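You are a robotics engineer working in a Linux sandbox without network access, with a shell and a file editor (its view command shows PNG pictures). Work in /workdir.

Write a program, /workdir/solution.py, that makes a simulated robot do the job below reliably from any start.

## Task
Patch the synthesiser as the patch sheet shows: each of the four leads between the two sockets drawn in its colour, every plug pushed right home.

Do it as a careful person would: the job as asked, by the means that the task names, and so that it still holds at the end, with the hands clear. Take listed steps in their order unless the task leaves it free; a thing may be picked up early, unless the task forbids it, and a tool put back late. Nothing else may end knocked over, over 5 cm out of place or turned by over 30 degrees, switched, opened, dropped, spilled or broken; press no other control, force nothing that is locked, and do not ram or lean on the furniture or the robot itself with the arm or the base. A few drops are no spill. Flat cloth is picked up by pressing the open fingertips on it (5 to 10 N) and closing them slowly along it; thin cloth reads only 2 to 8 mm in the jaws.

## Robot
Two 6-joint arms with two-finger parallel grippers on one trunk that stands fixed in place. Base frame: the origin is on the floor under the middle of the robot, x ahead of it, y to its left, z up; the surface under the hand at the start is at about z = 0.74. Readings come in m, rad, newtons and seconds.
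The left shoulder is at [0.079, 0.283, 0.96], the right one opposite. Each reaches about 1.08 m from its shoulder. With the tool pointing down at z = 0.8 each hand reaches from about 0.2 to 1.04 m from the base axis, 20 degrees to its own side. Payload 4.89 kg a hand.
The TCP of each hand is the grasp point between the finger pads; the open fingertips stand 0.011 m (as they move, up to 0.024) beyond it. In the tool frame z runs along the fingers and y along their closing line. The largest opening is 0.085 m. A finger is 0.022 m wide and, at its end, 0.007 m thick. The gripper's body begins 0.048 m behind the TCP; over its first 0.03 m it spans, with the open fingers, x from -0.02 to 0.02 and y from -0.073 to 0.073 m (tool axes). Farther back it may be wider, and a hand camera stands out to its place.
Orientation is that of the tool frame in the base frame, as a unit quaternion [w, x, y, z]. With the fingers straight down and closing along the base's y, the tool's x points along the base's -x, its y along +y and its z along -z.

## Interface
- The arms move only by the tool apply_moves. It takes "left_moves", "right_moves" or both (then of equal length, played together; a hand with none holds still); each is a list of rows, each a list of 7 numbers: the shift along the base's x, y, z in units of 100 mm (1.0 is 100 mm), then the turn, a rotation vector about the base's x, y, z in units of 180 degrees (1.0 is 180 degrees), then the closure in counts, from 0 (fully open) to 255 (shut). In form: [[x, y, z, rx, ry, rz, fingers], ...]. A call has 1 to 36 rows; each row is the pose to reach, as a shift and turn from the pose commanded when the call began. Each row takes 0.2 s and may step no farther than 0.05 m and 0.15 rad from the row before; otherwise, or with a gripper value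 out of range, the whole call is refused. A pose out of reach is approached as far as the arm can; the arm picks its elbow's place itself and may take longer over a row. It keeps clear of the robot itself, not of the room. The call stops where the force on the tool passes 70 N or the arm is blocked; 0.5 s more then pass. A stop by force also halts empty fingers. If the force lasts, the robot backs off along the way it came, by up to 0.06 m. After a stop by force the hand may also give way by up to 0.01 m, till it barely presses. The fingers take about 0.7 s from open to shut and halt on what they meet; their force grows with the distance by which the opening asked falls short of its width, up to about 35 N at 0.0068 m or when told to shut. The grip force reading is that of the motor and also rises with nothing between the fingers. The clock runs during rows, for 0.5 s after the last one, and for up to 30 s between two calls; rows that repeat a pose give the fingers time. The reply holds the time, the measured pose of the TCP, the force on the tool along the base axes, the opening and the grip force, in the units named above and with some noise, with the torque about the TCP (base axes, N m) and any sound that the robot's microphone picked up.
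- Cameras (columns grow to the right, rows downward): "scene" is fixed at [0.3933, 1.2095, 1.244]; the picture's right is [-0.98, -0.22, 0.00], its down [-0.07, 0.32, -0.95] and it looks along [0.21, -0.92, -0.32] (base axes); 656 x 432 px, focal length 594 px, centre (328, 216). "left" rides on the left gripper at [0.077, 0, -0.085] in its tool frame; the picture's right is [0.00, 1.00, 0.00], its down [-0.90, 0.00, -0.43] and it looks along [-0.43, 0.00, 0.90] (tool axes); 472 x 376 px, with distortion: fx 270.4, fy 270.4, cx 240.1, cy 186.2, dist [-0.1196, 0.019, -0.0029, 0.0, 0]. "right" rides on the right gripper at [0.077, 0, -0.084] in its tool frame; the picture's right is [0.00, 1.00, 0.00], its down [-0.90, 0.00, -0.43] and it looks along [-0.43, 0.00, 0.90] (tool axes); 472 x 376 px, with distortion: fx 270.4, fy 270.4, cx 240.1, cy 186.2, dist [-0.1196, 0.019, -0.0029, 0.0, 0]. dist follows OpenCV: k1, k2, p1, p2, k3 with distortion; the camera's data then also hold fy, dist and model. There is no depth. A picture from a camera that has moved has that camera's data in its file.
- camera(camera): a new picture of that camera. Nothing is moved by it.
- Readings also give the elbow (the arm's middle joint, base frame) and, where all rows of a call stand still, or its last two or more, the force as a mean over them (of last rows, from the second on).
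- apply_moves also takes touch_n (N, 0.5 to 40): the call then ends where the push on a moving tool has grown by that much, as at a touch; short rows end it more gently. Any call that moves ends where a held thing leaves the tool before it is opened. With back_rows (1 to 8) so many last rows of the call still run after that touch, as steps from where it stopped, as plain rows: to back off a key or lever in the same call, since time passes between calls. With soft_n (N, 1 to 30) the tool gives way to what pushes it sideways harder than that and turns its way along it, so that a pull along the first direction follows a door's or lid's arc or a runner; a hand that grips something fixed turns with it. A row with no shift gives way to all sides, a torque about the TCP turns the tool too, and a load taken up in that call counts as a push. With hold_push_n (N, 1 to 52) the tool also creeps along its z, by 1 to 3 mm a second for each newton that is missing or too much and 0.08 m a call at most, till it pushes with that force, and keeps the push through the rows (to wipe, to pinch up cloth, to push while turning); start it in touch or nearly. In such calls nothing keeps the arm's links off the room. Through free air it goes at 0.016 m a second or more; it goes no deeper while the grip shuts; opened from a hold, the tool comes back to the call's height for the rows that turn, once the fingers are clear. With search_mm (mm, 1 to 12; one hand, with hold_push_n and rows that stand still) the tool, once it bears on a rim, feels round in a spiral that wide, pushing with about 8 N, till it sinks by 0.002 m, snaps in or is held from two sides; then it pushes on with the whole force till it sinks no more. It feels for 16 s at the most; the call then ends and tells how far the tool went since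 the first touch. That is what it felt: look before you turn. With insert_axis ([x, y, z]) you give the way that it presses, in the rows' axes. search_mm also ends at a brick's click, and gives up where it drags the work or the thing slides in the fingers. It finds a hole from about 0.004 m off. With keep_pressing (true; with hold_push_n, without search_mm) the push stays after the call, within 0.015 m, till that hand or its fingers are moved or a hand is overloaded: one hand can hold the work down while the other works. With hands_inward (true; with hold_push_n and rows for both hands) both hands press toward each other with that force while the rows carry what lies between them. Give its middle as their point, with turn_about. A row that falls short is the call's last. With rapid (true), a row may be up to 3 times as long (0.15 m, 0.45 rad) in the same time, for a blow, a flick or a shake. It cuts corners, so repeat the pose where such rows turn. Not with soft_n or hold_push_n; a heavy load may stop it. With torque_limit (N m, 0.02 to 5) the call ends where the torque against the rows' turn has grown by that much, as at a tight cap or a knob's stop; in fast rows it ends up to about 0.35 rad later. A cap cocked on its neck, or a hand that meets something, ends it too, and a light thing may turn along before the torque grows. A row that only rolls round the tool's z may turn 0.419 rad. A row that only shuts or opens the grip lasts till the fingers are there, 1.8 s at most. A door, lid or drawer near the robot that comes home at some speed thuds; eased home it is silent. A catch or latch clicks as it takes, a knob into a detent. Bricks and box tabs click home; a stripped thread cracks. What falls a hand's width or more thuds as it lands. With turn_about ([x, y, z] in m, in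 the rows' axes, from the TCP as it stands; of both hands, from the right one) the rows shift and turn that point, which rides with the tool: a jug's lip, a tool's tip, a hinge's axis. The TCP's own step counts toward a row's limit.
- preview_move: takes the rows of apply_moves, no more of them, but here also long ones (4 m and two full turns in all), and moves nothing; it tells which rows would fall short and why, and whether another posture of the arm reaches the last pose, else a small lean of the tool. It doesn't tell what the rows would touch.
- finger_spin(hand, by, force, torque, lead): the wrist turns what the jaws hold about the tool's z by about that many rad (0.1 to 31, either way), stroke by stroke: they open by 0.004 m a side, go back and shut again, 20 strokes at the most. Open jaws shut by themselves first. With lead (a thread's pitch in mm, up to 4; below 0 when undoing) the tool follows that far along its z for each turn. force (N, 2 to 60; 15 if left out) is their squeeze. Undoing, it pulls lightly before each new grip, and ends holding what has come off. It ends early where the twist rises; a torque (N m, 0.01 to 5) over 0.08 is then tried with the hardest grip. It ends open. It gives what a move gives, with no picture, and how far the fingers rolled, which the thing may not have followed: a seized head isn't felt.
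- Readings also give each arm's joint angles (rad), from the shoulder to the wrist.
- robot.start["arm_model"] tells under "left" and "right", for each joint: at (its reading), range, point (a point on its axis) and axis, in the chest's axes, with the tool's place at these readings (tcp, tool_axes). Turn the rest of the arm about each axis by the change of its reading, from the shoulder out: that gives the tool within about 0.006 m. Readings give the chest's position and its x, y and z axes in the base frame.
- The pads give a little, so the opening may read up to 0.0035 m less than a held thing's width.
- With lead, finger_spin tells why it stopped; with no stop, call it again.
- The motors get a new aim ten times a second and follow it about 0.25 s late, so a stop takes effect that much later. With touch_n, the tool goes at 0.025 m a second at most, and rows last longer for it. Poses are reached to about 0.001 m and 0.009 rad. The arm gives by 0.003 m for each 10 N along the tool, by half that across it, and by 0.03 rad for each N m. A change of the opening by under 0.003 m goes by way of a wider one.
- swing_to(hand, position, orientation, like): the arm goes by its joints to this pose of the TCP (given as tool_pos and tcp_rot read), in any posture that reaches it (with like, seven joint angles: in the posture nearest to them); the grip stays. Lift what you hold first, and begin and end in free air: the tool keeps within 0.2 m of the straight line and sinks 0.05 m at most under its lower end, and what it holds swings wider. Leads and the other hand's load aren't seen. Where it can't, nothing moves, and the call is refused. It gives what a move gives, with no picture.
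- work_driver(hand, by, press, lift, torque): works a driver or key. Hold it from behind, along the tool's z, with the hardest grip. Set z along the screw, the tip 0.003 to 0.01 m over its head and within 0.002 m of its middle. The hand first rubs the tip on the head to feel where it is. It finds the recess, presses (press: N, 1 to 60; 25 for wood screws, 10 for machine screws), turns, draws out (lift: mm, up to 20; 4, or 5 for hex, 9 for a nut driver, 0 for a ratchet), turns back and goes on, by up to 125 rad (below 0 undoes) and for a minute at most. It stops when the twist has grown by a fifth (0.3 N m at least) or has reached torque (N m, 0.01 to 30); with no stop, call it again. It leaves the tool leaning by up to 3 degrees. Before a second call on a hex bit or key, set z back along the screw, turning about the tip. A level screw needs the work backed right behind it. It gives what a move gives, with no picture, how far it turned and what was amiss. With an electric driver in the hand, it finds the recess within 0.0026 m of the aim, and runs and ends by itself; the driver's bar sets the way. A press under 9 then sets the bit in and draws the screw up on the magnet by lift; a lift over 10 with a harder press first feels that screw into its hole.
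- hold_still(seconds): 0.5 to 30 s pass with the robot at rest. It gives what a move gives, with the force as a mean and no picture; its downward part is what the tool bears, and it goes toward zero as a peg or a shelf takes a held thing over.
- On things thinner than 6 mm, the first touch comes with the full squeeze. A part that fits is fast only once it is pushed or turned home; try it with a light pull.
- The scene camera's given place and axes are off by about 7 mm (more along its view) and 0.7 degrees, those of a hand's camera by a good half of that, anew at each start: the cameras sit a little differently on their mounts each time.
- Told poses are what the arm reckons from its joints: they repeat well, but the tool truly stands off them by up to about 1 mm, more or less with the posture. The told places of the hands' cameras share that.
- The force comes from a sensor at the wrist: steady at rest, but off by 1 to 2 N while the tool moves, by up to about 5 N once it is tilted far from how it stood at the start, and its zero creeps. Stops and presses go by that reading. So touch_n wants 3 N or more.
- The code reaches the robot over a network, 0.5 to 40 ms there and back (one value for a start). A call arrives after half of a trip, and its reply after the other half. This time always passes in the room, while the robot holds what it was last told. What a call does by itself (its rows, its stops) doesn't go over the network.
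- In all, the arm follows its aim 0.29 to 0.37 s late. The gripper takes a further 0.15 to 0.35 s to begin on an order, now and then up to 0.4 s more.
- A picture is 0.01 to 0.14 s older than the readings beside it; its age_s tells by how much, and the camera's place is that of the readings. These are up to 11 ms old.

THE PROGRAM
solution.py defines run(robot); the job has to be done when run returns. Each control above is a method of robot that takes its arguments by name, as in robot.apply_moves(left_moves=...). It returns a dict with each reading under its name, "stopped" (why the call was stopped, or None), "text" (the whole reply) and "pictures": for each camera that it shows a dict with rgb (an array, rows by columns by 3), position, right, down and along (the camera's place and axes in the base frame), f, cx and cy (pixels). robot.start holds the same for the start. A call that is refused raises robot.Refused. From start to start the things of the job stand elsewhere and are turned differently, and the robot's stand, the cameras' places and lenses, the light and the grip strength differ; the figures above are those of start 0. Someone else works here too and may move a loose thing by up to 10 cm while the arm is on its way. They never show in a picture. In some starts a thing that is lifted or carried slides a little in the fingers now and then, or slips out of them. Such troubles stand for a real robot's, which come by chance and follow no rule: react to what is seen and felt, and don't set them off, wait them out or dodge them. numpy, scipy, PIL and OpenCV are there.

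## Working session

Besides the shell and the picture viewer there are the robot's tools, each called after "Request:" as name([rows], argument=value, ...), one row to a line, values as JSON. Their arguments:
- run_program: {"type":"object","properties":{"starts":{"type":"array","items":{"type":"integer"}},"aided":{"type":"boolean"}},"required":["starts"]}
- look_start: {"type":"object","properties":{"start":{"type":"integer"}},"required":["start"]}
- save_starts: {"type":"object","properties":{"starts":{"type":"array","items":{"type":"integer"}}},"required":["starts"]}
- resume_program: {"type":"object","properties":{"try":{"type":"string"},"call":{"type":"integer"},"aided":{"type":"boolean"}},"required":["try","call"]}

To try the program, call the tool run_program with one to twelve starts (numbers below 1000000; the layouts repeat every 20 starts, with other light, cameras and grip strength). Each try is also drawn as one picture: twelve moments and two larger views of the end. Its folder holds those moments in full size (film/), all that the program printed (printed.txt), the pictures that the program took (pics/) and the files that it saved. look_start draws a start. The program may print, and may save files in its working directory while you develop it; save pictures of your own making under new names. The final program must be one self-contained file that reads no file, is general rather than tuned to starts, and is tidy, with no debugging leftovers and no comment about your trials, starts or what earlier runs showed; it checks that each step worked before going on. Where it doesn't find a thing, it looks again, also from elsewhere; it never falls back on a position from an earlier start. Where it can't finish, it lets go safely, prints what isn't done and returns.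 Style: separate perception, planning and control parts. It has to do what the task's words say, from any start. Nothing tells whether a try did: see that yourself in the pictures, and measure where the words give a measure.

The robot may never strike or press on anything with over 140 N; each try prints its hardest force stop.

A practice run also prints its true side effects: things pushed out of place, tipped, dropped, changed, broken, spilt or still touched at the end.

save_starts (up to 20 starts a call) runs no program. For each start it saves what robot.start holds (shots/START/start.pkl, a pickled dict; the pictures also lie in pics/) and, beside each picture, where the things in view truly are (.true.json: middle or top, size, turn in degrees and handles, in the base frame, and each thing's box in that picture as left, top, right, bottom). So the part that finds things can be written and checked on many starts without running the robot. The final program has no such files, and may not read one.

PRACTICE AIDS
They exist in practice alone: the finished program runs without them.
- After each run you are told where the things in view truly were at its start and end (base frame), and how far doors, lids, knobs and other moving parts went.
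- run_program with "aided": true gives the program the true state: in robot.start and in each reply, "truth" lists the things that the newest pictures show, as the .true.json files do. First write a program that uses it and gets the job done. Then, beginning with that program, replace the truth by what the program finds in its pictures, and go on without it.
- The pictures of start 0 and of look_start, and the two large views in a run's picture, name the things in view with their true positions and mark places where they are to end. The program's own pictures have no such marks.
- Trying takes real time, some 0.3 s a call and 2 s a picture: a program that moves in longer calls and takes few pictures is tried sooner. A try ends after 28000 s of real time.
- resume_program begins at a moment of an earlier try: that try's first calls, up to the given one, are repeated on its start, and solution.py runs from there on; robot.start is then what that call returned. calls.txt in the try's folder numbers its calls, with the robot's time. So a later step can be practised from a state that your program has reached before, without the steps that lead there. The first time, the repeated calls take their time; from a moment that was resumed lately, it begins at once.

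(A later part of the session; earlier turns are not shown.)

Request:
run_program(starts=[268290,881431,561372,664673,260254,190995,918716,194397,889738,339259])

```text
start 268290: the program ran to its end; ended at 745 s after 354 calls; force stops 0; side effects: none; picture: runs/017_start268290/film.png
truly, at the start (base frame, m): blue patch lead middle [0.566, 0.129, 0.743]; blue jack plug middle [0.631, 0.215, 0.747], turned 129.0 degrees; blue jack plug middle [0.665, 0.173, 0.747], turned 129.0 degrees; yellow patch lead middle [0.523, 0.024, 0.743]; yellow jack plug middle [0.609, 0.082, 0.747], turned 110.0 degrees; yellow jack plug middle [0.629, 0.044, 0.747], turned 113.0 degrees; green patch lead middle [0.512, -0.075, 0.743]; green jack plug middle [0.611, -0.034, 0.747], turned 100.0 degrees; green jack plug middle [0.616, -0.079, 0.747], turned 103.0 degrees; red patch lead middle [0.506, -0.175, 0.743]; red jack plug middle [0.603, -0.138, 0.747], turned 97.0 degrees; red jack plug middle [0.613, -0.174, 0.747], turned 103.0 degrees; synthesiser gain knob middle [0.782, -0.164, 0.822], turned to 135.0 degrees (shut 0.0, open 270.0); synthesiser decay knob middle [0.781, -0.107, 0.822], turned to 135.0 degrees (shut 0.0, open 270.0); synthesiser rate knob middle [0.779, 0.159, 0.822], turned to 135.0 degrees (shut 0.0, open 270.0); synthesiser peak knob middle [0.781, -0.058, 0.822], turned to 135.0 degrees (shut 0.0, open 270.0)
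truly, at the end (base frame, m): blue patch lead middle [0.607, -0.108, 0.758]; blue jack plug middle [0.708, -0.07, 0.774], turned 91.0 degrees; blue jack plug middle [0.709, -0.146, 0.774], turned 91.0 degrees; yellow patch lead middle [0.616, 0.062, 0.757]; yellow jack plug middle [0.706, 0.158, 0.774], turned 91.0 degrees; yellow jack plug middle [0.708, -0.032, 0.774], turned 90.0 degrees; green patch lead middle [0.607, -0.147, 0.757]; green jack plug middle [0.709, -0.108, 0.774], turned 91.0 degrees; green jack plug middle [0.709, -0.184, 0.774], turned 90.0 degrees; red patch lead middle [0.606, 0.046, 0.757]; red jack plug middle [0.707, 0.082, 0.774], turned 91.0 degrees; red jack plug middle [0.708, 0.006, 0.774], turned 91.0 degrees
truly, parts that move: synthesiser gain knob turns from 0 (shut) to 270 (open) degrees: 135 at the start, 135 to 135 on the way, 135 at the end; synthesiser decay knob turns from 0 (shut) to 270 (open) degrees: 135 at the start, 135 to 135 on the way, 135 at the end; synthesiser rate knob turns from 0 (shut) to 270 (open) degrees: 135 at the start, 135 to 135 on the way, 135 at the end; synthesiser peak knob turns from 0 (shut) to 270 (open) degrees: 135 at the start, 135 to 135 on the way, 135 at the end; synthesiser tune knob turns from 0 (shut) to 270 (open) degrees: 135 at the start, 135 to 135 on the way, 135 at the end; synthesiser shape knob turns from 0 (shut) to 270 (open) degrees: 135 at the start, 135 to 135 on the way, 135 at the end; synthesiser cutoff knob turns from 0 (shut) to 270 (open) degrees: 135 at the start, 135 to 135 on the way, 135 at the end
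All four leads are patched and pushed home.

start 881431: the program ran to its end; ended at 628 s after 317 calls; force stops 0; side effects: none; picture: runs/017_start881431/film.png
truly, at the start (base frame, m): blue patch lead middle [0.562, 0.166, 0.743]; blue jack plug middle [0.669, 0.154, 0.747], turned 69.0 degrees; blue jack plug middle [0.649, 0.104, 0.747], turned 69.0 degrees; yellow patch lead middle [0.555, -0.048, 0.743]; yellow jack plug middle [0.655, -0.011, 0.747], turned 96.0 degrees; yellow jack plug middle [0.661, -0.064, 0.747], turned 96.0 degrees; green patch lead middle [0.548, -0.158, 0.743]; green jack plug middle [0.649, -0.122, 0.747], turned 95.0 degrees; green jack plug middle [0.654, -0.176, 0.747], turned 95.0 degrees; red patch lead middle [0.55, -0.316, 0.743]; red jack plug middle [0.637, -0.252, 0.747], turned 111.0 degrees; red jack plug middle [0.657, -0.303, 0.747], turned 111.0 degrees; synthesiser rate knob middle [0.815, 0.095, 0.822], turned to 135.0 degrees (shut 0.0, open 270.0); synthesiser tune knob middle [0.817, 0.038, 0.822], turned to 135.0 degrees (shut 0.0, open 270.0); synthesiser shape knob middle [0.819, -0.019, 0.822], turned to 135.0 degrees (shut 0.0, open 270.0); synthesiser gain knob middle [0.826, -0.228, 0.822], turned to 135.0 degrees (shut 0.0, open 270.0)
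truly, at the end (base frame, m): blue patch lead middle [0.649, -0.176, 0.758]; blue jack plug middle [0.75, -0.136, 0.774], turned 92.0 degrees; blue jack plug middle [0.753, -0.212, 0.774], turned 92.0 degrees; yellow patch lead middle [0.655, -0.007, 0.757]; yellow jack plug middle [0.743, 0.092, 0.774], turned 92.0 degrees; yellow jack plug middle [0.749, -0.097, 0.774], turned 91.0 degrees; green patch lead middle [0.651, -0.215, 0.757]; green jack plug middle [0.751, -0.174, 0.774], turned 92.0 degrees; green jack plug middle [0.754, -0.25, 0.774], turned 92.0 degrees; red patch lead middle [0.644, -0.027, 0.758]; red jack plug middle [0.745, 0.016, 0.774], turned 92.0 degrees; red jack plug middle [0.748, -0.06, 0.774], turned 92.0 degrees
truly, parts that move: synthesiser rate knob turns from 0 (shut) to 270 (open) degrees: 135 at the start, 135 to 135 on the way, 135 at the end; synthesiser tune knob turns from 0 (shut) to 270 (open) degrees: 135 at the start, 135 to 135 on the way, 135 at the end; synthesiser shape knob turns from 0 (shut) to 270 (open) degrees: 135 at the start, 135 to 135 on the way, 135 at the end; synthesiser gain knob turns from 0 (shut) to 270 (open) degrees: 135 at the start, 135 to 135 on the way, 135 at the end; synthesiser cutoff knob turns from 0 (shut) to 270 (open) degrees: 135 at the start, 135 to 135 on the way, 135 at the end; synthesiser peak knob turns from 0 (shut) to 270 (open) degrees: 135 at the start, 135 to 135 on the way, 135 at the end; synthesiser decay knob turns from 0 (shut) to 270 (open) degrees: 135 at the start, 135 to 135 on the way, 135 at the end
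All four leads are patched and pushed home.

start 561372: the program ran to its end; ended at 661 s after 324 calls; force stops 0; side effects: none; picture: runs/017_start561372/film.png
truly, at the start (base frame, m): blue patch lead middle [0.624, 0.299, 0.743]; blue jack plug middle [0.731, 0.308, 0.747], turned 80.0 degrees; blue jack plug middle [0.722, 0.254, 0.747], turned 80.0 degrees; yellow patch lead middle [0.632, 0.097, 0.743]; yellow jack plug middle [0.713, 0.168, 0.747], turned 117.0 degrees; yellow jack plug middle [0.737, 0.12, 0.747], turned 117.0 degrees; green patch lead middle [0.631, -0.046, 0.743]; green jack plug middle [0.718, 0.016, 0.747], turned 111.0 degrees; green jack plug middle [0.738, -0.034, 0.747], turned 113.0 degrees; red patch lead middle [0.568, -0.138, 0.743]; red jack plug middle [0.646, -0.062, 0.747], turned 122.0 degrees; red jack plug middle [0.674, -0.117, 0.747], turned 115.0 degrees; synthesiser rate knob middle [0.889, 0.257, 0.822], turned to 135.0 degrees (shut 0.0, open 270.0); synthesiser tune knob middle [0.887, 0.2, 0.822], turned to 135.0 degrees (shut 0.0, open 270.0); synthesiser shape knob middle [0.885, 0.143, 0.822], turned to 135.0 degrees (shut 0.0, open 270.0)
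truly, at the end (base frame, m): blue patch lead middle [0.705, -0.004, 0.758]; blue jack plug middle [0.808, 0.032, 0.774], turned 88.0 degrees; blue jack plug middle [0.805, -0.044, 0.774], turned 88.0 degrees; yellow patch lead middle [0.722, 0.167, 0.756]; yellow jack plug middle [0.816, 0.259, 0.774], turned 88.0 degrees; yellow jack plug middle [0.809, 0.07, 0.774], turned 88.0 degrees; green patch lead middle [0.703, -0.04, 0.757]; green jack plug middle [0.806, -0.006, 0.774], turned 88.0 degrees; green jack plug middle [0.804, -0.082, 0.774], turned 88.0 degrees; red patch lead middle [0.71, 0.151, 0.758]; red jack plug middle [0.813, 0.184, 0.774], turned 88.0 degrees; red jack plug middle [0.811, 0.108, 0.774], turned 88.0 degrees
truly, parts that move: synthesiser rate knob turns from 0 (shut) to 270 (open) degrees: 135 at the start, 135 to 135 on the way, 135 at the end; synthesiser tune knob turns from 0 (shut) to 270 (open) degrees: 135 at the start, 135 to 135 on the way, 135 at the end; synthesiser shape knob turns from 0 (shut) to 270 (open) degrees: 135 at the start, 135 to 135 on the way, 135 at the end; synthesiser decay knob turns from 0 (shut) to 270 (open) degrees: 135 at the start, 135 to 135 on the way, 135 at the end; synthesiser peak knob turns from 0 (shut) to 270 (open) degrees: 135 at the start, 135 to 135 on the way, 135 at the end; synthesiser gain knob turns from 0 (shut) to 270 (open) degrees: 135 at the start, 135 to 135 on the way, 135 at the end; synthesiser cutoff knob turns from 0 (shut) to 270 (open) degrees: 135 at the start, 135 to 135 on the way, 135 at the end
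All four leads are patched and pushed home.

start 664673: the program ran to its end; ended at 840 s after 389 calls; force stops 0; side effects: none; picture: runs/017_start664673/film.png
truly, at the start (base frame, m): blue patch lead middle [0.581, 0.27, 0.743]; blue jack plug middle [0.684, 0.24, 0.747], turned 59.0 degrees; blue jack plug middle [0.656, 0.194, 0.747], turned 59.0 degrees; yellow patch lead middle [0.505, 0.03, 0.743]; yellow jack plug middle [0.594, 0.091, 0.747], turned 110.0 degrees; yellow jack plug middle [0.612, 0.04, 0.747], turned 110.0 degrees; green patch lead middle [0.532, -0.063, 0.743]; green jack plug middle [0.635, -0.031, 0.747], turned 93.0 degrees; green jack plug middle [0.637, -0.085, 0.747], turned 93.0 degrees; red patch lead middle [0.486, -0.185, 0.743]; red jack plug middle [0.587, -0.148, 0.747], turned 96.0 degrees; red jack plug middle [0.592, -0.202, 0.747], turned 96.0 degrees; synthesiser rate knob middle [0.778, 0.144, 0.822], turned to 135.0 degrees (shut 0.0, open 270.0); synthesiser tune knob middle [0.777, 0.087, 0.822], turned to 135.0 degrees (shut 0.0, open 270.0); synthesiser gain knob middle [0.776, -0.179, 0.822], turned to 135.0 degrees (shut 0.0, open 270.0); synthesiser decay knob middle [0.776, -0.122, 0.822], turned to 135.0 degrees (shut 0.0, open 270.0)
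truly, at the end (base frame, m): blue patch lead middle [0.602, -0.122, 0.759]; blue jack plug middle [0.704, -0.083, 0.774], turned 90.0 degrees; blue jack plug middle [0.703, -0.159, 0.774], turned 90.0 degrees; yellow patch lead middle [0.613, 0.051, 0.757]; yellow jack plug middle [0.705, 0.145, 0.774], turned 90.0 degrees; yellow jack plug middle [0.704, -0.045, 0.774], turned 89.0 degrees; green patch lead middle [0.601, -0.159, 0.758]; green jack plug middle [0.703, -0.121, 0.774], turned 90.0 degrees; green jack plug middle [0.703, -0.197, 0.774], turned 90.0 degrees; red patch lead middle [0.603, 0.034, 0.757]; red jack plug middle [0.705, 0.069, 0.774], turned 90.0 degrees; red jack plug middle [0.704, -0.007, 0.774], turned 90.0 degrees
truly, parts that move: synthesiser rate knob turns from 0 (shut) to 270 (open) degrees: 135 at the start, 135 to 135 on the way, 135 at the end; synthesiser tune knob turns from 0 (shut) to 270 (open) degrees: 135 at the start, 135 to 135 on the way, 135 at the end; synthesiser gain knob turns from 0 (shut) to 270 (open) degrees: 135 at the start, 135 to 135 on the way, 135 at the end; synthesiser decay knob turns from 0 (shut) to 270 (open) degrees: 135 at the start, 135 to 135 on the way, 135 at the end; synthesiser shape knob turns from 0 (shut) to 270 (open) degrees: 135 at the start, 135 to 135 on the way, 135 at the end; synthesiser cutoff knob turns from 0 (shut) to 270 (open) degrees: 135 at the start, 135 to 135 on the way, 135 at the end; synthesiser peak knob turns from 0 (shut) to 270 (open) degrees: 135 at the start, 135 to 135 on the way, 135 at the end
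All four leads are patched and pushed home.

start 260254: the program ran to its end; ended at 735 s after 353 calls; force stops 0; side effects: none; picture: runs/017_start260254/film.png
truly, at the start (base frame, m): blue patch lead middle [0.575, 0.316, 0.743]; blue jack plug middle [0.678, 0.286, 0.747], turned 59.0 degrees; blue jack plug middle [0.65, 0.239, 0.747], turned 59.0 degrees; yellow patch lead middle [0.58, 0.164, 0.743]; yellow jack plug middle [0.686, 0.185, 0.747], turned 87.0 degrees; yellow jack plug middle [0.683, 0.131, 0.747], turned 87.0 degrees; green patch lead middle [0.574, 0.074, 0.743]; green jack plug middle [0.68, 0.057, 0.747], turned 67.0 degrees; green jack plug middle [0.658, 0.008, 0.747], turned 67.0 degrees; red patch lead middle [0.549, -0.107, 0.743]; red jack plug middle [0.645, -0.059, 0.747], turned 102.0 degrees; red jack plug middle [0.657, -0.111, 0.747], turned 102.0 degrees; synthesiser gain knob middle [0.816, -0.064, 0.822], turned to 135.0 degrees (shut 0.0, open 270.0); synthesiser decay knob middle [0.819, -0.007, 0.822], turned to 135.0 degrees (shut 0.0, open 270.0); synthesiser rate knob middle [0.833, 0.258, 0.822], turned to 135.0 degrees (shut 0.0, open 270.0); synthesiser tune knob middle [0.83, 0.202, 0.822], turned to 135.0 degrees (shut 0.0, open 270.0)
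truly, at the end (base frame, m): blue patch lead middle [0.645, 0.002, 0.757]; blue jack plug middle [0.749, 0.035, 0.774], turned 87.0 degrees; blue jack plug middle [0.745, -0.041, 0.774], turned 87.0 degrees; yellow patch lead middle [0.665, 0.171, 0.756]; yellow jack plug middle [0.76, 0.262, 0.774], turned 87.0 degrees; yellow jack plug middle [0.751, 0.073, 0.774], turned 87.0 degrees; green patch lead middle [0.643, -0.036, 0.758]; green jack plug middle [0.747, -0.003, 0.774], turned 87.0 degrees; green jack plug middle [0.743, -0.079, 0.774], turned 87.0 degrees; red patch lead middle [0.653, 0.156, 0.757]; red jack plug middle [0.756, 0.186, 0.774], turned 87.0 degrees; red jack plug middle [0.753, 0.11, 0.774], turned 87.0 degrees
truly, parts that move: synthesiser gain knob turns from 0 (shut) to 270 (open) degrees: 135 at the start, 135 to 135 on the way, 135 at the end; synthesiser decay knob turns from 0 (shut) to 270 (open) degrees: 135 at the start, 135 to 135 on the way, 135 at the end; synthesiser rate knob turns from 0 (shut) to 270 (open) degrees: 135 at the start, 135 to 135 on the way, 135 at the end; synthesiser tune knob turns from 0 (shut) to 270 (open) degrees: 135 at the start, 135 to 135 on the way, 135 at the end; synthesiser shape knob turns from 0 (shut) to 270 (open) degrees: 135 at the start, 135 to 135 on the way, 135 at the end; synthesiser peak knob turns from 0 (shut) to 270 (open) degrees: 135 at the start, 135 to 135 on the way, 135 at the end; synthesiser cutoff knob turns from 0 (shut) to 270 (open) degrees: 135 at the start, 135 to 135 on the way, 135 at the end
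All four leads are patched and pushed home.

start 190995: the program ran to its end; ended at 822 s after 379 calls; force stops 0; side effects: none; picture: runs/017_start190995/film.png
truly, at the start (base frame, m): blue patch lead middle [0.49, 0.222, 0.743]; blue jack plug middle [0.595, 0.248, 0.747], turned 89.0 degrees; blue jack plug middle [0.594, 0.194, 0.747], turned 89.0 degrees; yellow patch lead middle [0.495, 0.048, 0.743]; yellow jack plug middle [0.593, 0.089, 0.747], turned 100.0 degrees; yellow jack plug middle [0.602, 0.037, 0.747], turned 97.0 degrees; green patch lead middle [0.488, -0.024, 0.745]; green jack plug middle [0.593, -0.018, 0.747], turned 81.0 degrees; green jack plug middle [0.588, -0.065, 0.747], turned 80.0 degrees; red patch lead middle [0.46, -0.129, 0.743]; red jack plug middle [0.565, -0.11, 0.747], turned 86.0 degrees; red jack plug middle [0.562, -0.163, 0.747], turned 86.0 degrees; synthesiser rate knob middle [0.764, 0.212, 0.822], turned to 135.0 degrees (shut 0.0, open 270.0); synthesiser tune knob middle [0.766, 0.155, 0.822], turned to 135.0 degrees (shut 0.0, open 270.0); synthesiser shape knob middle [0.767, 0.098, 0.822], turned to 135.0 degrees (shut 0.0, open 270.0); synthesiser gain knob middle [0.772, -0.111, 0.822], turned to 135.0 degrees (shut 0.0, open 270.0)
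truly, at the end (base frame, m): blue patch lead middle [0.597, -0.06, 0.757]; blue jack plug middle [0.697, -0.018, 0.774], turned 91.0 degrees; blue jack plug middle [0.699, -0.094, 0.774], turned 91.0 degrees; yellow patch lead middle [0.603, 0.111, 0.756]; yellow jack plug middle [0.691, 0.21, 0.774], turned 92.0 degrees; yellow jack plug middle [0.696, 0.02, 0.774], turned 91.0 degrees; green patch lead middle [0.597, -0.098, 0.758]; green jack plug middle [0.698, -0.056, 0.774], turned 91.0 degrees; green jack plug middle [0.7, -0.132, 0.774], turned 91.0 degrees; red patch lead middle [0.593, 0.096, 0.758]; red jack plug middle [0.694, 0.134, 0.774], turned 91.0 degrees; red jack plug middle [0.695, 0.058, 0.774], turned 91.0 degrees
truly, parts that move: synthesiser rate knob turns from 0 (shut) to 270 (open) degrees: 135 at the start, 135 to 135 on the way, 135 at the end; synthesiser tune knob turns from 0 (shut) to 270 (open) degrees: 135 at the start, 135 to 135 on the way, 135 at the end; synthesiser shape knob turns from 0 (shut) to 270 (open) degrees: 135 at the start, 135 to 135 on the way, 135 at the end; synthesiser gain knob turns from 0 (shut) to 270 (open) degrees: 135 at the start, 135 to 135 on the way, 135 at the end; synthesiser cutoff knob turns from 0 (shut) to 270 (open) degrees: 135 at the start, 135 to 135 on the way, 135 at the end; synthesiser peak knob turns from 0 (shut) to 270 (open) degrees: 135 at the start, 135 to 135 on the way, 135 at the end; synthesiser decay knob turns from 0 (shut) to 270 (open) degrees: 135 at the start, 135 to 135 on the way, 135 at the end
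All four leads are patched and pushed home.

start 918716: the program ran to its end; ended at 673 s after 336 calls; force stops 0; side effects: none; picture: runs/017_start918716/film.png
truly, at the start (base frame, m): blue patch lead middle [0.491, 0.256, 0.743]; blue jack plug middle [0.593, 0.224, 0.747], turned 58.0 degrees; blue jack plug middle [0.565, 0.178, 0.747], turned 58.0 degrees; yellow patch lead middle [0.557, 0.034, 0.743]; yellow jack plug middle [0.651, 0.085, 0.747], turned 104.0 degrees; yellow jack plug middle [0.664, 0.033, 0.747], turned 104.0 degrees; green patch lead middle [0.493, -0.051, 0.743]; green jack plug middle [0.608, -0.033, 0.747], turned 85.0 degrees; green jack plug middle [0.583, -0.097, 0.747], turned 85.0 degrees; red patch lead middle [0.53, -0.131, 0.745]; red jack plug middle [0.635, -0.151, 0.747], turned 65.0 degrees; red jack plug middle [0.614, -0.199, 0.747], turned 65.0 degrees; synthesiser gain knob middle [0.786, -0.132, 0.822], turned to 135.0 degrees (shut 0.0, open 270.0); synthesiser rate knob middle [0.784, 0.191, 0.822], turned to 135.0 degrees (shut 0.0, open 270.0); synthesiser decay knob middle [0.786, -0.075, 0.822], turned to 135.0 degrees (shut 0.0, open 270.0); synthesiser tune knob middle [0.784, 0.134, 0.822], turned to 135.0 degrees (shut 0.0, open 270.0)
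truly, at the end (base frame, m): blue patch lead middle [0.611, -0.078, 0.758]; blue jack plug middle [0.713, -0.037, 0.774], turned 90.0 degrees; blue jack plug middle [0.713, -0.113, 0.774], turned 90.0 degrees; yellow patch lead middle [0.621, 0.094, 0.756]; yellow jack plug middle [0.711, 0.191, 0.774], turned 91.0 degrees; yellow jack plug middle [0.712, 0.001, 0.774], turned 90.0 degrees; green patch lead middle [0.611, -0.113, 0.758]; green jack plug middle [0.713, -0.075, 0.774], turned 91.0 degrees; green jack plug middle [0.714, -0.151, 0.774], turned 90.0 degrees; red patch lead middle [0.61, 0.077, 0.758]; red jack plug middle [0.712, 0.115, 0.774], turned 90.0 degrees; red jack plug middle [0.712, 0.039, 0.774], turned 90.0 degrees
truly, parts that move: synthesiser gain knob turns from 0 (shut) to 270 (open) degrees: 135 at the start, 135 to 135 on the way, 135 at the end; synthesiser rate knob turns from 0 (shut) to 270 (open) degrees: 135 at the start, 135 to 135 on the way, 135 at the end; synthesiser decay knob turns from 0 (shut) to 270 (open) degrees: 135 at the start, 135 to 135 on the way, 135 at the end; synthesiser tune knob turns from 0 (shut) to 270 (open) degrees: 135 at the start, 135 to 135 on the way, 135 at the end; synthesiser shape knob turns from 0 (shut) to 270 (open) degrees: 135 at the start, 135 to 135 on the way, 135 at the end; synthesiser cutoff knob turns from 0 (shut) to 270 (open) degrees: 135 at the start, 135 to 135 on the way, 135 at the end; synthesiser peak knob turns from 0 (shut) to 270 (open) degrees: 135 at the start, 135 to 135 on the way, 135 at the end
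All four leads are patched and pushed home.

start 194397: the program ran to its end; ended at 859 s after 396 calls; force stops 0; side effects: none; picture: runs/017_start194397/film.png
truly, at the start (base frame, m): blue patch lead middle [0.516, 0.223, 0.743]; blue jack plug middle [0.622, 0.235, 0.747], turned 82.0 degrees; blue jack plug middle [0.615, 0.182, 0.747], turned 83.0 degrees; yellow patch lead middle [0.506, 0.057, 0.745]; yellow jack plug middle [0.6, 0.123, 0.747], turned 115.0 degrees; yellow jack plug middle [0.607, 0.065, 0.747], turned 111.0 degrees; green patch lead middle [0.531, 0.003, 0.743]; green jack plug middle [0.638, 0.008, 0.747], turned 79.0 degrees; green jack plug middle [0.627, -0.045, 0.747], turned 77.0 degrees; red patch lead middle [0.506, -0.144, 0.743]; red jack plug middle [0.611, -0.121, 0.747], turned 88.0 degrees; red jack plug middle [0.609, -0.174, 0.747], turned 88.0 degrees; synthesiser rate knob middle [0.784, 0.154, 0.822], turned to 135.0 degrees (shut 0.0, open 270.0); synthesiser tune knob middle [0.781, 0.097, 0.822], turned to 135.0 degrees (shut 0.0, open 270.0); synthesiser gain knob middle [0.765, -0.168, 0.822], turned to 135.0 degrees (shut 0.0, open 270.0); synthesiser shape knob middle [0.777, 0.04, 0.822], turned to 135.0 degrees (shut 0.0, open 270.0)
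truly, at the end (base frame, m): blue patch lead middle [0.594, -0.103, 0.758]; blue jack plug middle [0.698, -0.069, 0.774], turned 87.0 degrees; blue jack plug middle [0.694, -0.145, 0.774], turned 87.0 degrees; yellow patch lead middle [0.615, 0.07, 0.756]; yellow jack plug middle [0.711, 0.158, 0.774], turned 87.0 degrees; yellow jack plug middle [0.7, -0.031, 0.774], turned 86.0 degrees; green patch lead middle [0.592, -0.14, 0.758]; green jack plug middle [0.696, -0.107, 0.774], turned 87.0 degrees; green jack plug middle [0.691, -0.183, 0.774], turned 87.0 degrees; red patch lead middle [0.604, 0.053, 0.757]; red jack plug middle [0.707, 0.082, 0.774], turned 87.0 degrees; red jack plug middle [0.703, 0.007, 0.774], turned 87.0 degrees
truly, parts that move: synthesiser rate knob turns from 0 (shut) to 270 (open) degrees: 135 at the start, 135 to 135 on the way, 135 at the end; synthesiser tune knob turns from 0 (shut) to 270 (open) degrees: 135 at the start, 135 to 135 on the way, 135 at the end; synthesiser gain knob turns from 0 (shut) to 270 (open) degrees: 135 at the start, 135 to 135 on the way, 135 at the end; synthesiser shape knob turns from 0 (shut) to 270 (open) degrees: 135 at the start, 135 to 135 on the way, 135 at the end; synthesiser cutoff knob turns from 0 (shut) to 270 (open) degrees: 135 at the start, 135 to 135 on the way, 135 at the end; synthesiser peak knob turns from 0 (shut) to 270 (open) degrees: 135 at the start, 135 to 135 on the way, 135 at the end; synthesiser decay knob turns from 0 (shut) to 270 (open) degrees: 135 at the start, 135 to 135 on the way, 135 at the end
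All four leads are patched and pushed home.

start 889738: the program ran to its end; ended at 745 s after 351 calls; force stops 0; side effects: none; picture: runs/017_start889738/film.png
truly, at the start (base frame, m): blue patch lead middle [0.549, 0.184, 0.743]; blue jack plug middle [0.647, 0.227, 0.747], turned 99.0 degrees; blue jack plug middle [0.656, 0.174, 0.747], turned 99.0 degrees; yellow patch lead middle [0.503, 0.085, 0.743]; yellow jack plug middle [0.604, 0.12, 0.747], turned 96.0 degrees; yellow jack plug middle [0.609, 0.066, 0.747], turned 93.0 degrees; green patch lead middle [0.544, 0.002, 0.743]; green jack plug middle [0.652, 0.0, 0.747], turned 75.0 degrees; green jack plug middle [0.635, -0.051, 0.747], turned 74.0 degrees; red patch lead middle [0.535, -0.173, 0.743]; red jack plug middle [0.636, -0.137, 0.747], turned 95.0 degrees; red jack plug middle [0.641, -0.191, 0.747], turned 95.0 degrees; synthesiser rate knob middle [0.789, 0.164, 0.822], turned to 135.0 degrees (shut 0.0, open 270.0); synthesiser tune knob middle [0.787, 0.107, 0.822], turned to 135.0 degrees (shut 0.0, open 270.0); synthesiser gain knob middle [0.777, -0.159, 0.822], turned to 135.0 degrees (shut 0.0, open 270.0); synthesiser decay knob middle [0.779, -0.102, 0.822], turned to 135.0 degrees (shut 0.0, open 270.0)
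truly, at the end (base frame, m): blue patch lead middle [0.605, -0.097, 0.757]; blue jack plug middle [0.708, -0.061, 0.774], turned 88.0 degrees; blue jack plug middle [0.705, -0.137, 0.774], turned 88.0 degrees; yellow patch lead middle [0.621, 0.075, 0.758]; yellow jack plug middle [0.716, 0.167, 0.774], turned 88.0 degrees; yellow jack plug middle [0.709, -0.023, 0.774], turned 88.0 degrees; green patch lead middle [0.603, -0.133, 0.758]; green jack plug middle [0.706, -0.099, 0.774], turned 88.0 degrees; green jack plug middle [0.704, -0.175, 0.774], turned 88.0 degrees; red patch lead middle [0.61, 0.059, 0.758]; red jack plug middle [0.713, 0.091, 0.774], turned 88.0 degrees; red jack plug middle [0.711, 0.015, 0.774], turned 88.0 degrees
truly, parts that move: synthesiser rate knob turns from 0 (shut) to 270 (open) degrees: 135 at the start, 135 to 135 on the way, 135 at the end; synthesiser tune knob turns from 0 (shut) to 270 (open) degrees: 135 at the start, 135 to 135 on the way, 135 at the end; synthesiser gain knob turns from 0 (shut) to 270 (open) degrees: 135 at the start, 135 to 135 on the way, 135 at the end; synthesiser decay knob turns from 0 (shut) to 270 (open) degrees: 135 at the start, 135 to 135 on the way, 135 at the end; synthesiser shape knob turns from 0 (shut) to 270 (open) degrees: 135 at the start, 135 to 135 on the way, 135 at the end; synthesiser cutoff knob turns from 0 (shut) to 270 (open) degrees: 135 at the start, 135 to 135 on the way, 135 at the end; synthesiser peak knob turns from 0 (shut) to 270 (open) degrees: 135 at the start, 135 to 135 on the way, 135 at the end
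All four leads are patched and pushed home.

start 339259: the program ran to its end; ended at 828 s after 382 calls; force stops 0; side effects: none; picture: runs/017_start339259/film.png
truly, at the start (base frame, m): blue patch lead middle [0.579, 0.147, 0.743]; blue jack plug middle [0.678, 0.108, 0.747], turned 54.0 degrees; blue jack plug middle [0.647, 0.064, 0.747], turned 54.0 degrees; yellow patch lead middle [0.547, 0.014, 0.743]; yellow jack plug middle [0.653, 0.001, 0.747], turned 69.0 degrees; yellow jack plug middle [0.634, -0.049, 0.747], turned 69.0 degrees; green patch lead middle [0.592, -0.136, 0.743]; green jack plug middle [0.695, -0.105, 0.747], turned 93.0 degrees; green jack plug middle [0.697, -0.159, 0.747], turned 93.0 degrees; red patch lead middle [0.553, -0.254, 0.743]; red jack plug middle [0.654, -0.217, 0.747], turned 96.0 degrees; red jack plug middle [0.66, -0.27, 0.747], turned 96.0 degrees; synthesiser rate knob middle [0.821, 0.119, 0.822], turned to 135.0 degrees (shut 0.0, open 270.0); synthesiser tune knob middle [0.823, 0.062, 0.822], turned to 135.0 degrees (shut 0.0, open 270.0); synthesiser shape knob middle [0.826, 0.005, 0.822], turned to 135.0 degrees (shut 0.0, open 270.0); synthesiser cutoff knob middle [0.829, -0.044, 0.822], turned to 135.0 degrees (shut 0.0, open 270.0)
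truly, at the end (base frame, m): blue patch lead middle [0.66, -0.154, 0.758]; blue jack plug middle [0.76, -0.113, 0.774], turned 93.0 degrees; blue jack plug middle [0.764, -0.189, 0.774], turned 93.0 degrees; yellow patch lead middle [0.662, 0.014, 0.757]; yellow jack plug middle [0.748, 0.115, 0.774], turned 93.0 degrees; yellow jack plug middle [0.758, -0.075, 0.774], turned 93.0 degrees; green patch lead middle [0.662, -0.195, 0.758]; green jack plug middle [0.762, -0.151, 0.774], turned 93.0 degrees; green jack plug middle [0.766, -0.227, 0.774], turned 93.0 degrees; red patch lead middle [0.652, -0.003, 0.758]; red jack plug middle [0.752, 0.039, 0.774], turned 93.0 degrees; red jack plug middle [0.756, -0.037, 0.774], turned 93.0 degrees
truly, parts that move: synthesiser rate knob turns from 0 (shut) to 270 (open) degrees: 135 at the start, 135 to 135 on the way, 135 at the end; synthesiser tune knob turns from 0 (shut) to 270 (open) degrees: 135 at the start, 135 to 135 on the way, 135 at the end; synthesiser shape knob turns from 0 (shut) to 270 (open) degrees: 135 at the start, 135 to 135 on the way, 135 at the end; synthesiser cutoff knob turns from 0 (shut) to 270 (open) degrees: 135 at the start, 135 to 135 on the way, 135 at the end; synthesiser peak knob turns from 0 (shut) to 270 (open) degrees: 135 at the start, 135 to 135 on the way, 135 at the end; synthesiser decay knob turns from 0 (shut) to 270 (open) degrees: 135 at the start, 135 to 135 on the way, 135 at the end; synthesiser gain knob turns from 0 (shut) to 270 (open) degrees: 135 at the start, 135 to 135 on the way, 135 at the end
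All four leads are patched and pushed home.
```

```bash
cd /workdir && mkdir -p tmp && cat > tmp/mont.py <<'E'
import glob, os, sys
from PIL import Image, ImageDraw
for run in ("016","017"):
    tiles=[]
    for d in sorted(glob.glob(f"runs/{run}_*")):
        ps=sorted(glob.glob(d+"/pics/*.png"), key=lambda p:int(os.path.basename(p).split("_")[0]))
        im=Image.open(ps[-3]).convert("RGB").crop((0,60,472,340))
        ImageDraw.Draw(im).text((4,4), d.split("start")[1], fill=(255,0,255))
        tiles.append(im)
    W,H=tiles[0].size
    m=Image.new("RGB",(W*4,H*3))
    for i,t in enumerate(tiles): m.paste(t,((i%4)*W,(i//4)*H))
    m.save(f"tmp/end_{run}.png")
E
python3 tmp/mont.py; for d in runs/016_* runs/017_*; do echo "$d: $(cat $d/printed.txt | tr '\n' '|' | cut -c1-200)"; done
python3 - <<'E'
import numpy as np
# yellow, yellow, red, red, blue, blue, green, green (true ends, run 017)
R={268290:[(.706,.158),(.708,-.032),(.707,.082),(.708,.006),(.708,-.07),(.709,-.146),(.709,-.108),(.709,-.184)],
881431:[(.743,.092),(.749,-.097),(.745,.016),(.748,-.06),(.75,-.136),(.753,-.212),(.751,-.174),(.754,-.25)],
561372:[(.816,.259),(.809,.07),(.813,.184),(.811,.108),(.808,.032),(.805,-.044),(.806,-.006),(.804,-.082)],
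664673:[(.705,.145),(.704,-.045),(.705,.069),(.704,-.007),(.704,-.083),(.703,-.159),(.703,-.121),(.703,-.197)],
260254:[(.76,.262),(.751,.073),(.756,.186),(.753,.11),(.749,.035),(.745,-.041),(.747,-.003),(.743,-.079)],
190995:[(.691,.21),(.696,.02),(.694,.134),(.695,.058),(.697,-.018),(.699,-.094),(.698,-.056),(.7,-.132)],
918716:[(.711,.191),(.712,.001),(.712,.115),(.712,.039),(.713,-.037),(.713,-.113),(.713,-.075),(.714,-.151)],
194397:[(.711,.158),(.7,-.031),(.707,.082),(.703,.007),(.698,-.069),(.694,-.145),(.696,-.107),(.691,-.183)],
889738:[(.716,.167),(.709,-.023),(.713,.091),(.711,.015),(.708,-.061),(.705,-.137),(.706,-.099),(.704,-.175)],
339259:[(.748,.115),(.758,-.075),(.752,.039),(.756,-.037),(.76,-.113),(.764,-.189),(.762,-.151),(.766,-.227)]}
K={268290:[(.779,.159),(.782,-.164)],881431:[(.815,.095),(.826,-.228)],561372:[(.889,.257),(.885,.143)],664673:[(.778,.144),(.776,-.179)],260254:[(.833,.258),(.816,-.064)],190995:[(.764,.212),(.772,-.111)],918716:[(.784,.191),(.786,-.132)],194397:[(.784,.154),(.765,-.168)],889738:[(.789,.164),(.777,-.159)],339259:[(.821,.119),(.829,-.044)]}
for s,p in R.items():
    p=np.array(p);k=np.array(K[s]);u=(k[1]-k[0]);u/=np.linalg.norm(u);n=np.array([-u[1],u[0]])
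    print(s,np.round((p-p[0])@u/.038,1),np.round((k[0]-p)@n*1000,1))
E
```

```text
runs/016_start263888: All four leads are patched and pushed home.|
runs/016_start275509: All four leads are patched and pushed home.|
runs/016_start293687: All four leads are patched and pushed home.|
runs/016_start486823: All four leads are patched and pushed home.|
runs/016_start516784: All four leads are patched and pushed home.|
runs/016_start650145: All four leads are patched and pushed home.|
runs/016_start664340: All four leads are patched and pushed home.|
runs/016_start813581: All four leads are patched and pushed home.|
runs/016_start848062: All four leads are patched and pushed home.|
runs/016_start932626: All four leads are patched and pushed home.|
runs/017_start190995: All four leads are patched and pushed home.|
runs/017_start194397: All four leads are patched and pushed home.|
runs/017_start260254: All four leads are patched and pushed home.|
runs/017_start268290: All four leads are patched and pushed home.|
runs/017_start339259: All four leads are patched and pushed home.|
runs/017_start561372: All four leads are patched and pushed home.|
runs/017_start664673: All four leads are patched and pushed home.|
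runs/017_start881431: All four leads are patched and pushed home.|
runs/017_start889738: All four leads are patched and pushed home.|
runs/017_start918716: All four leads are patched and pushed home.|
268290 [0. 5. 2. 4. 6. 8. 7. 9.] [73.  72.8 72.7 72.4 73.1 72.8 72.5 73.2]
881431 [0. 5. 2. 4. 6. 8. 7. 9.] [72.1 72.5 72.6 72.2 72.8 72.4 73.1 72.7]
561372 [0. 5. 2. 4. 6. 8. 7. 9.] [73.  73.4 73.4 72.7 73.1 73.4 73.7 73.1]
664673 [0. 5. 2. 4. 6. 8. 7. 9.] [73.  72.8 72.5 73.1 72.6 73.1 73.4 72.9]
260254 [0. 5. 2. 4. 6. 8. 7. 9.] [73.1 72.1 73.1 72.1 72.1 72.1 72.1 72.1]
190995 [0. 5. 2. 4. 6. 8. 7. 9.] [73.  72.7 71.9 72.8 72.7 72.6 72.6 72.5]
918716 [0. 5. 2. 4. 6. 8. 7. 9.] [73.  73.2 72.5 72.9 72.4 72.9 72.6 72.1]
194397 [0. 5. 2. 4. 6. 8. 7. 9.] [73.1 73.  72.6 72.2 72.7 72.2 72.5 73. ]
889738 [0. 5. 2. 4. 6. 8. 7. 9.] [73.1 73.  73.2 72.4 72.6 72.8 73.2 72.4]
339259 [0. 5. 2. 4. 6. 8. 7. 9.] [73.1 72.4 72.8 72.6 72.3 72.  72.2 71.9]
```

View /workdir/runs/017_start194397/film.png

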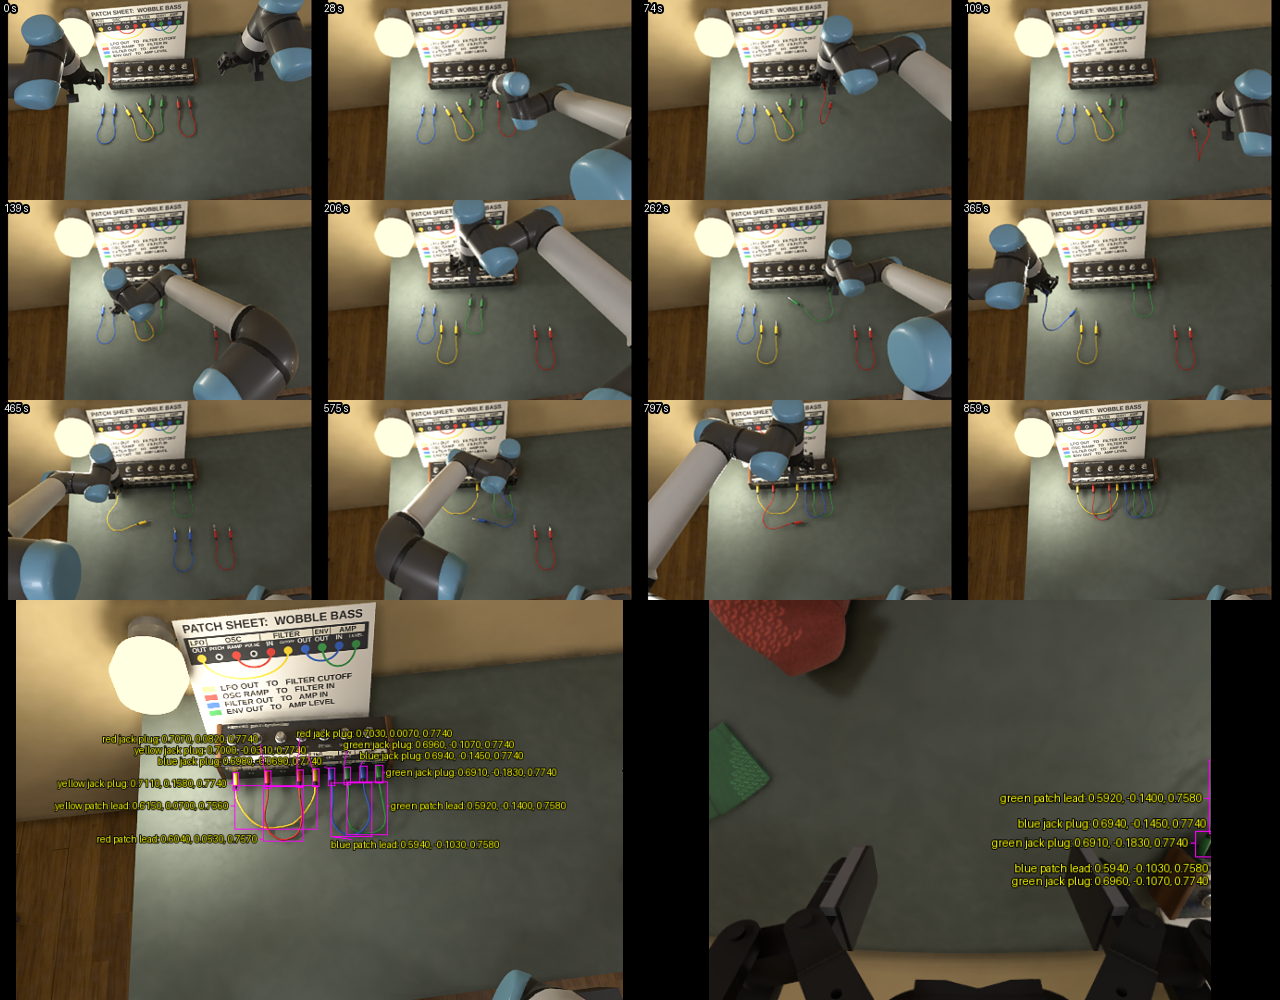

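View /workdir/tmp/end_016.png

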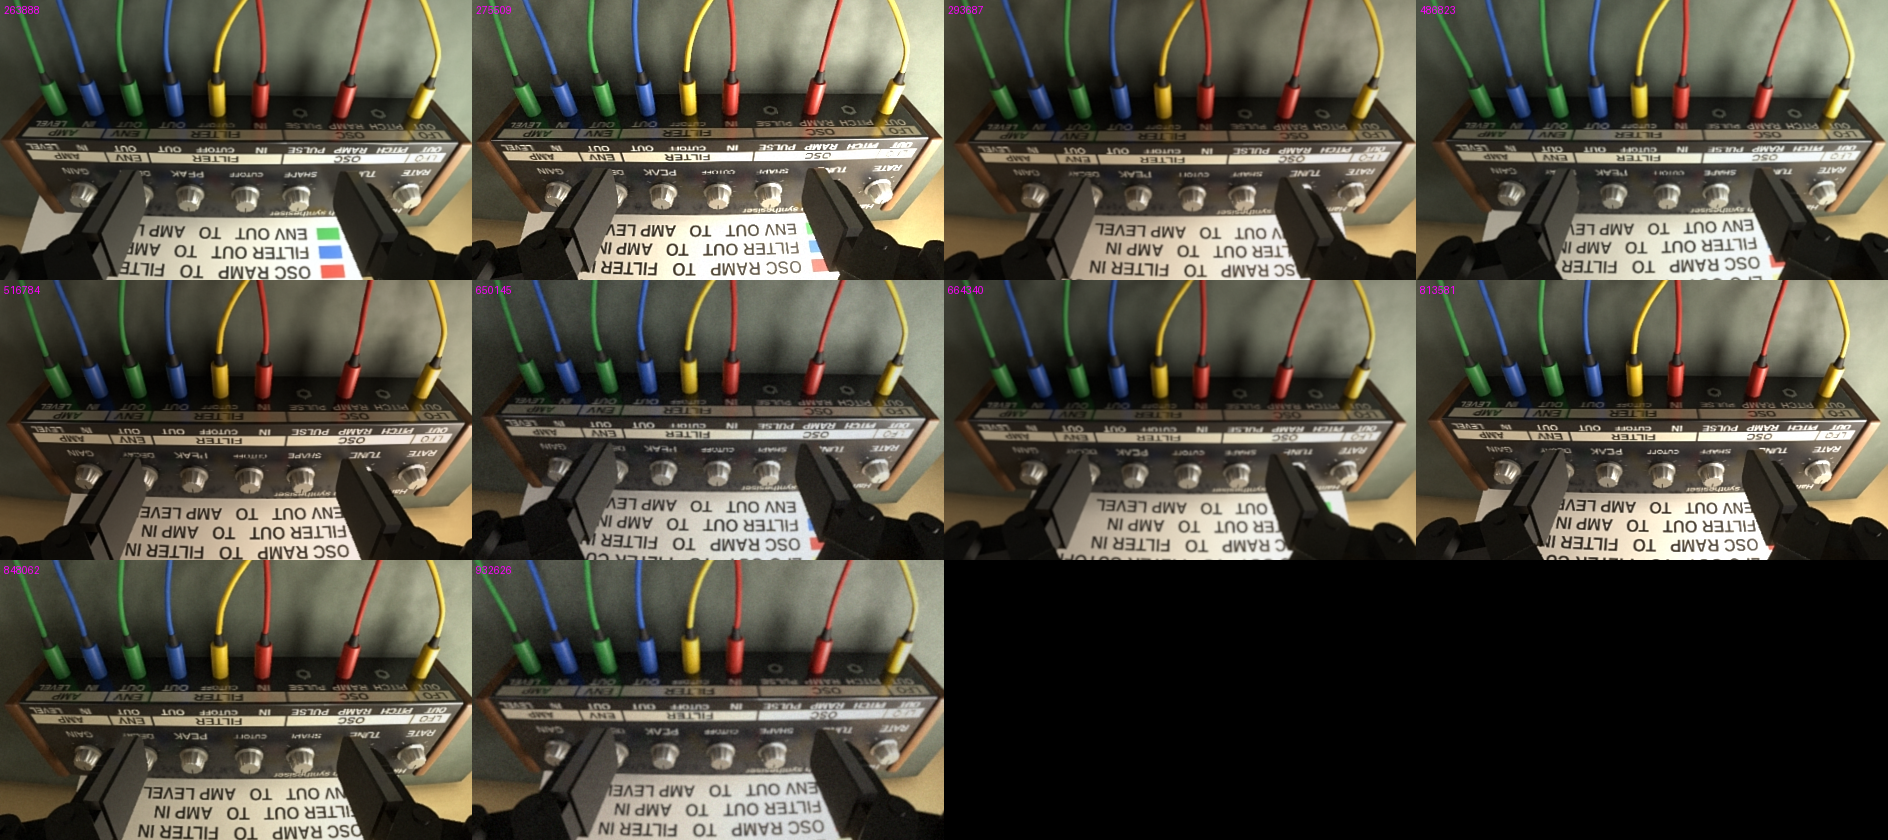

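View /workdir/tmp/end_017.png

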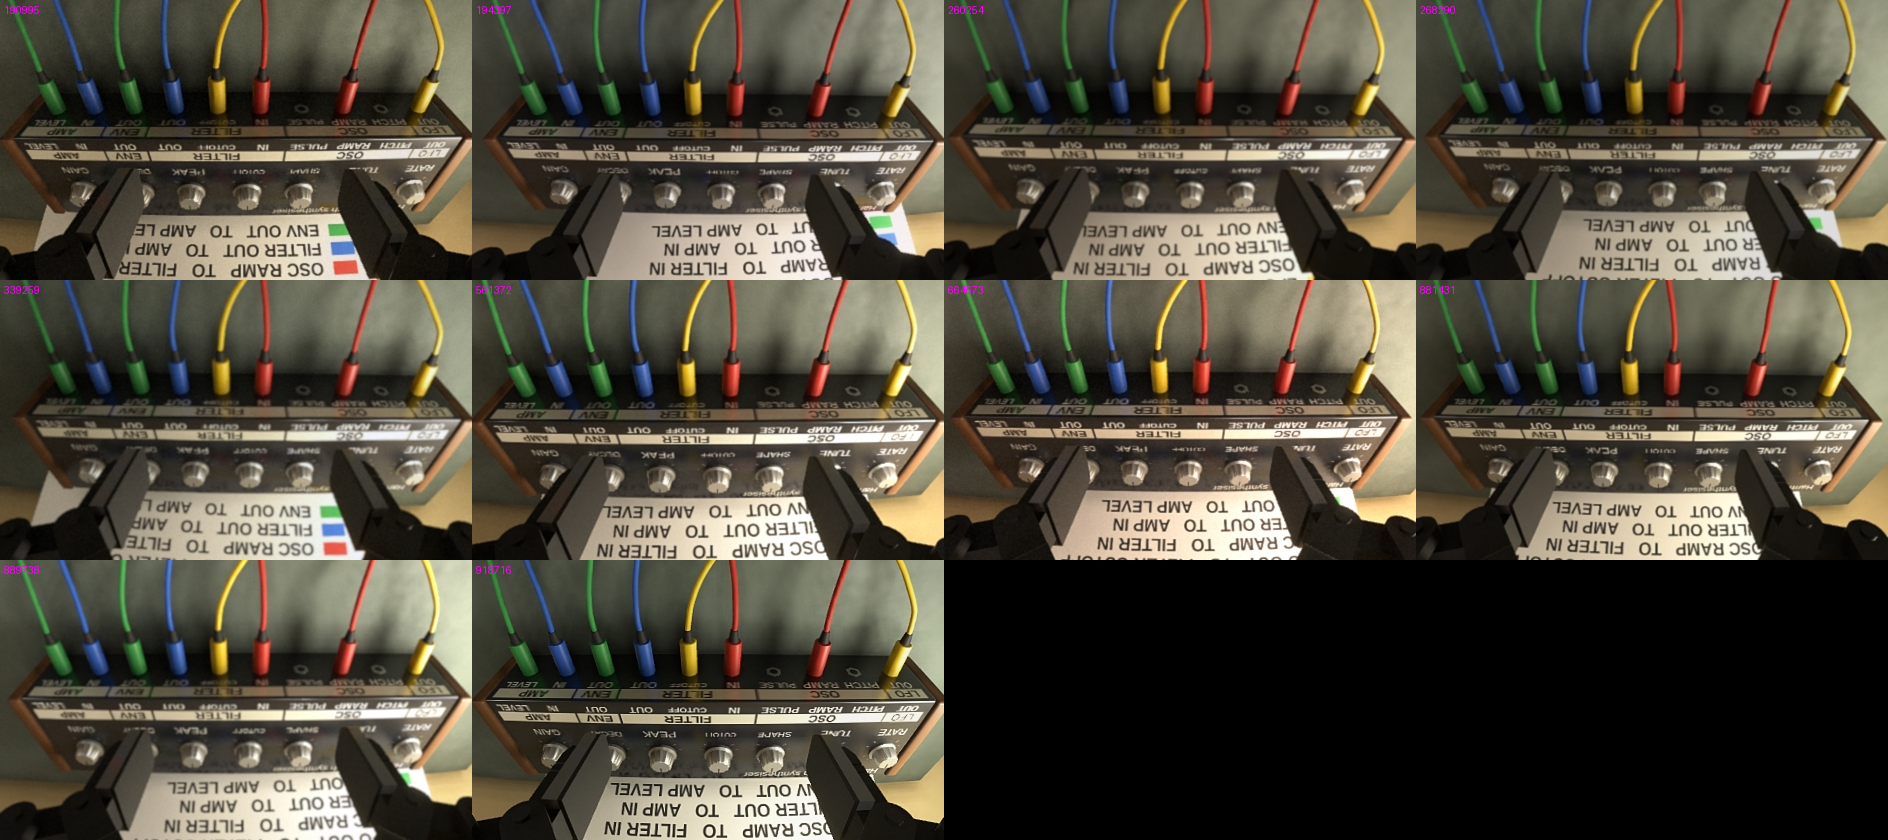

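```bash
cd /workdir && md5sum solution.py && grep -n "^import\|^from" solution.py && grep -nci "truth\|open(\|\.save(\|imwrite\|pickle" solution.py; grep -ni "truth\|open(\|\.save(\|imwrite\|pickle" solution.py | head
```

```text
df9a8086fdccceb231e30df9cae3dc23  solution.py
8:import functools
9:import heapq
10:import itertools
11:from collections import Counter
12:from dataclasses import dataclass, field, replace
14:import cv2
15:import numpy as np
16:from scipy import ndimage, sparse
17:from scipy.optimize import least_squares
18:from scipy.sparse.csgraph import dijkstra
19:from scipy.spatial.distance import cdist
20:from scipy.spatial.transform import Rotation
0
```

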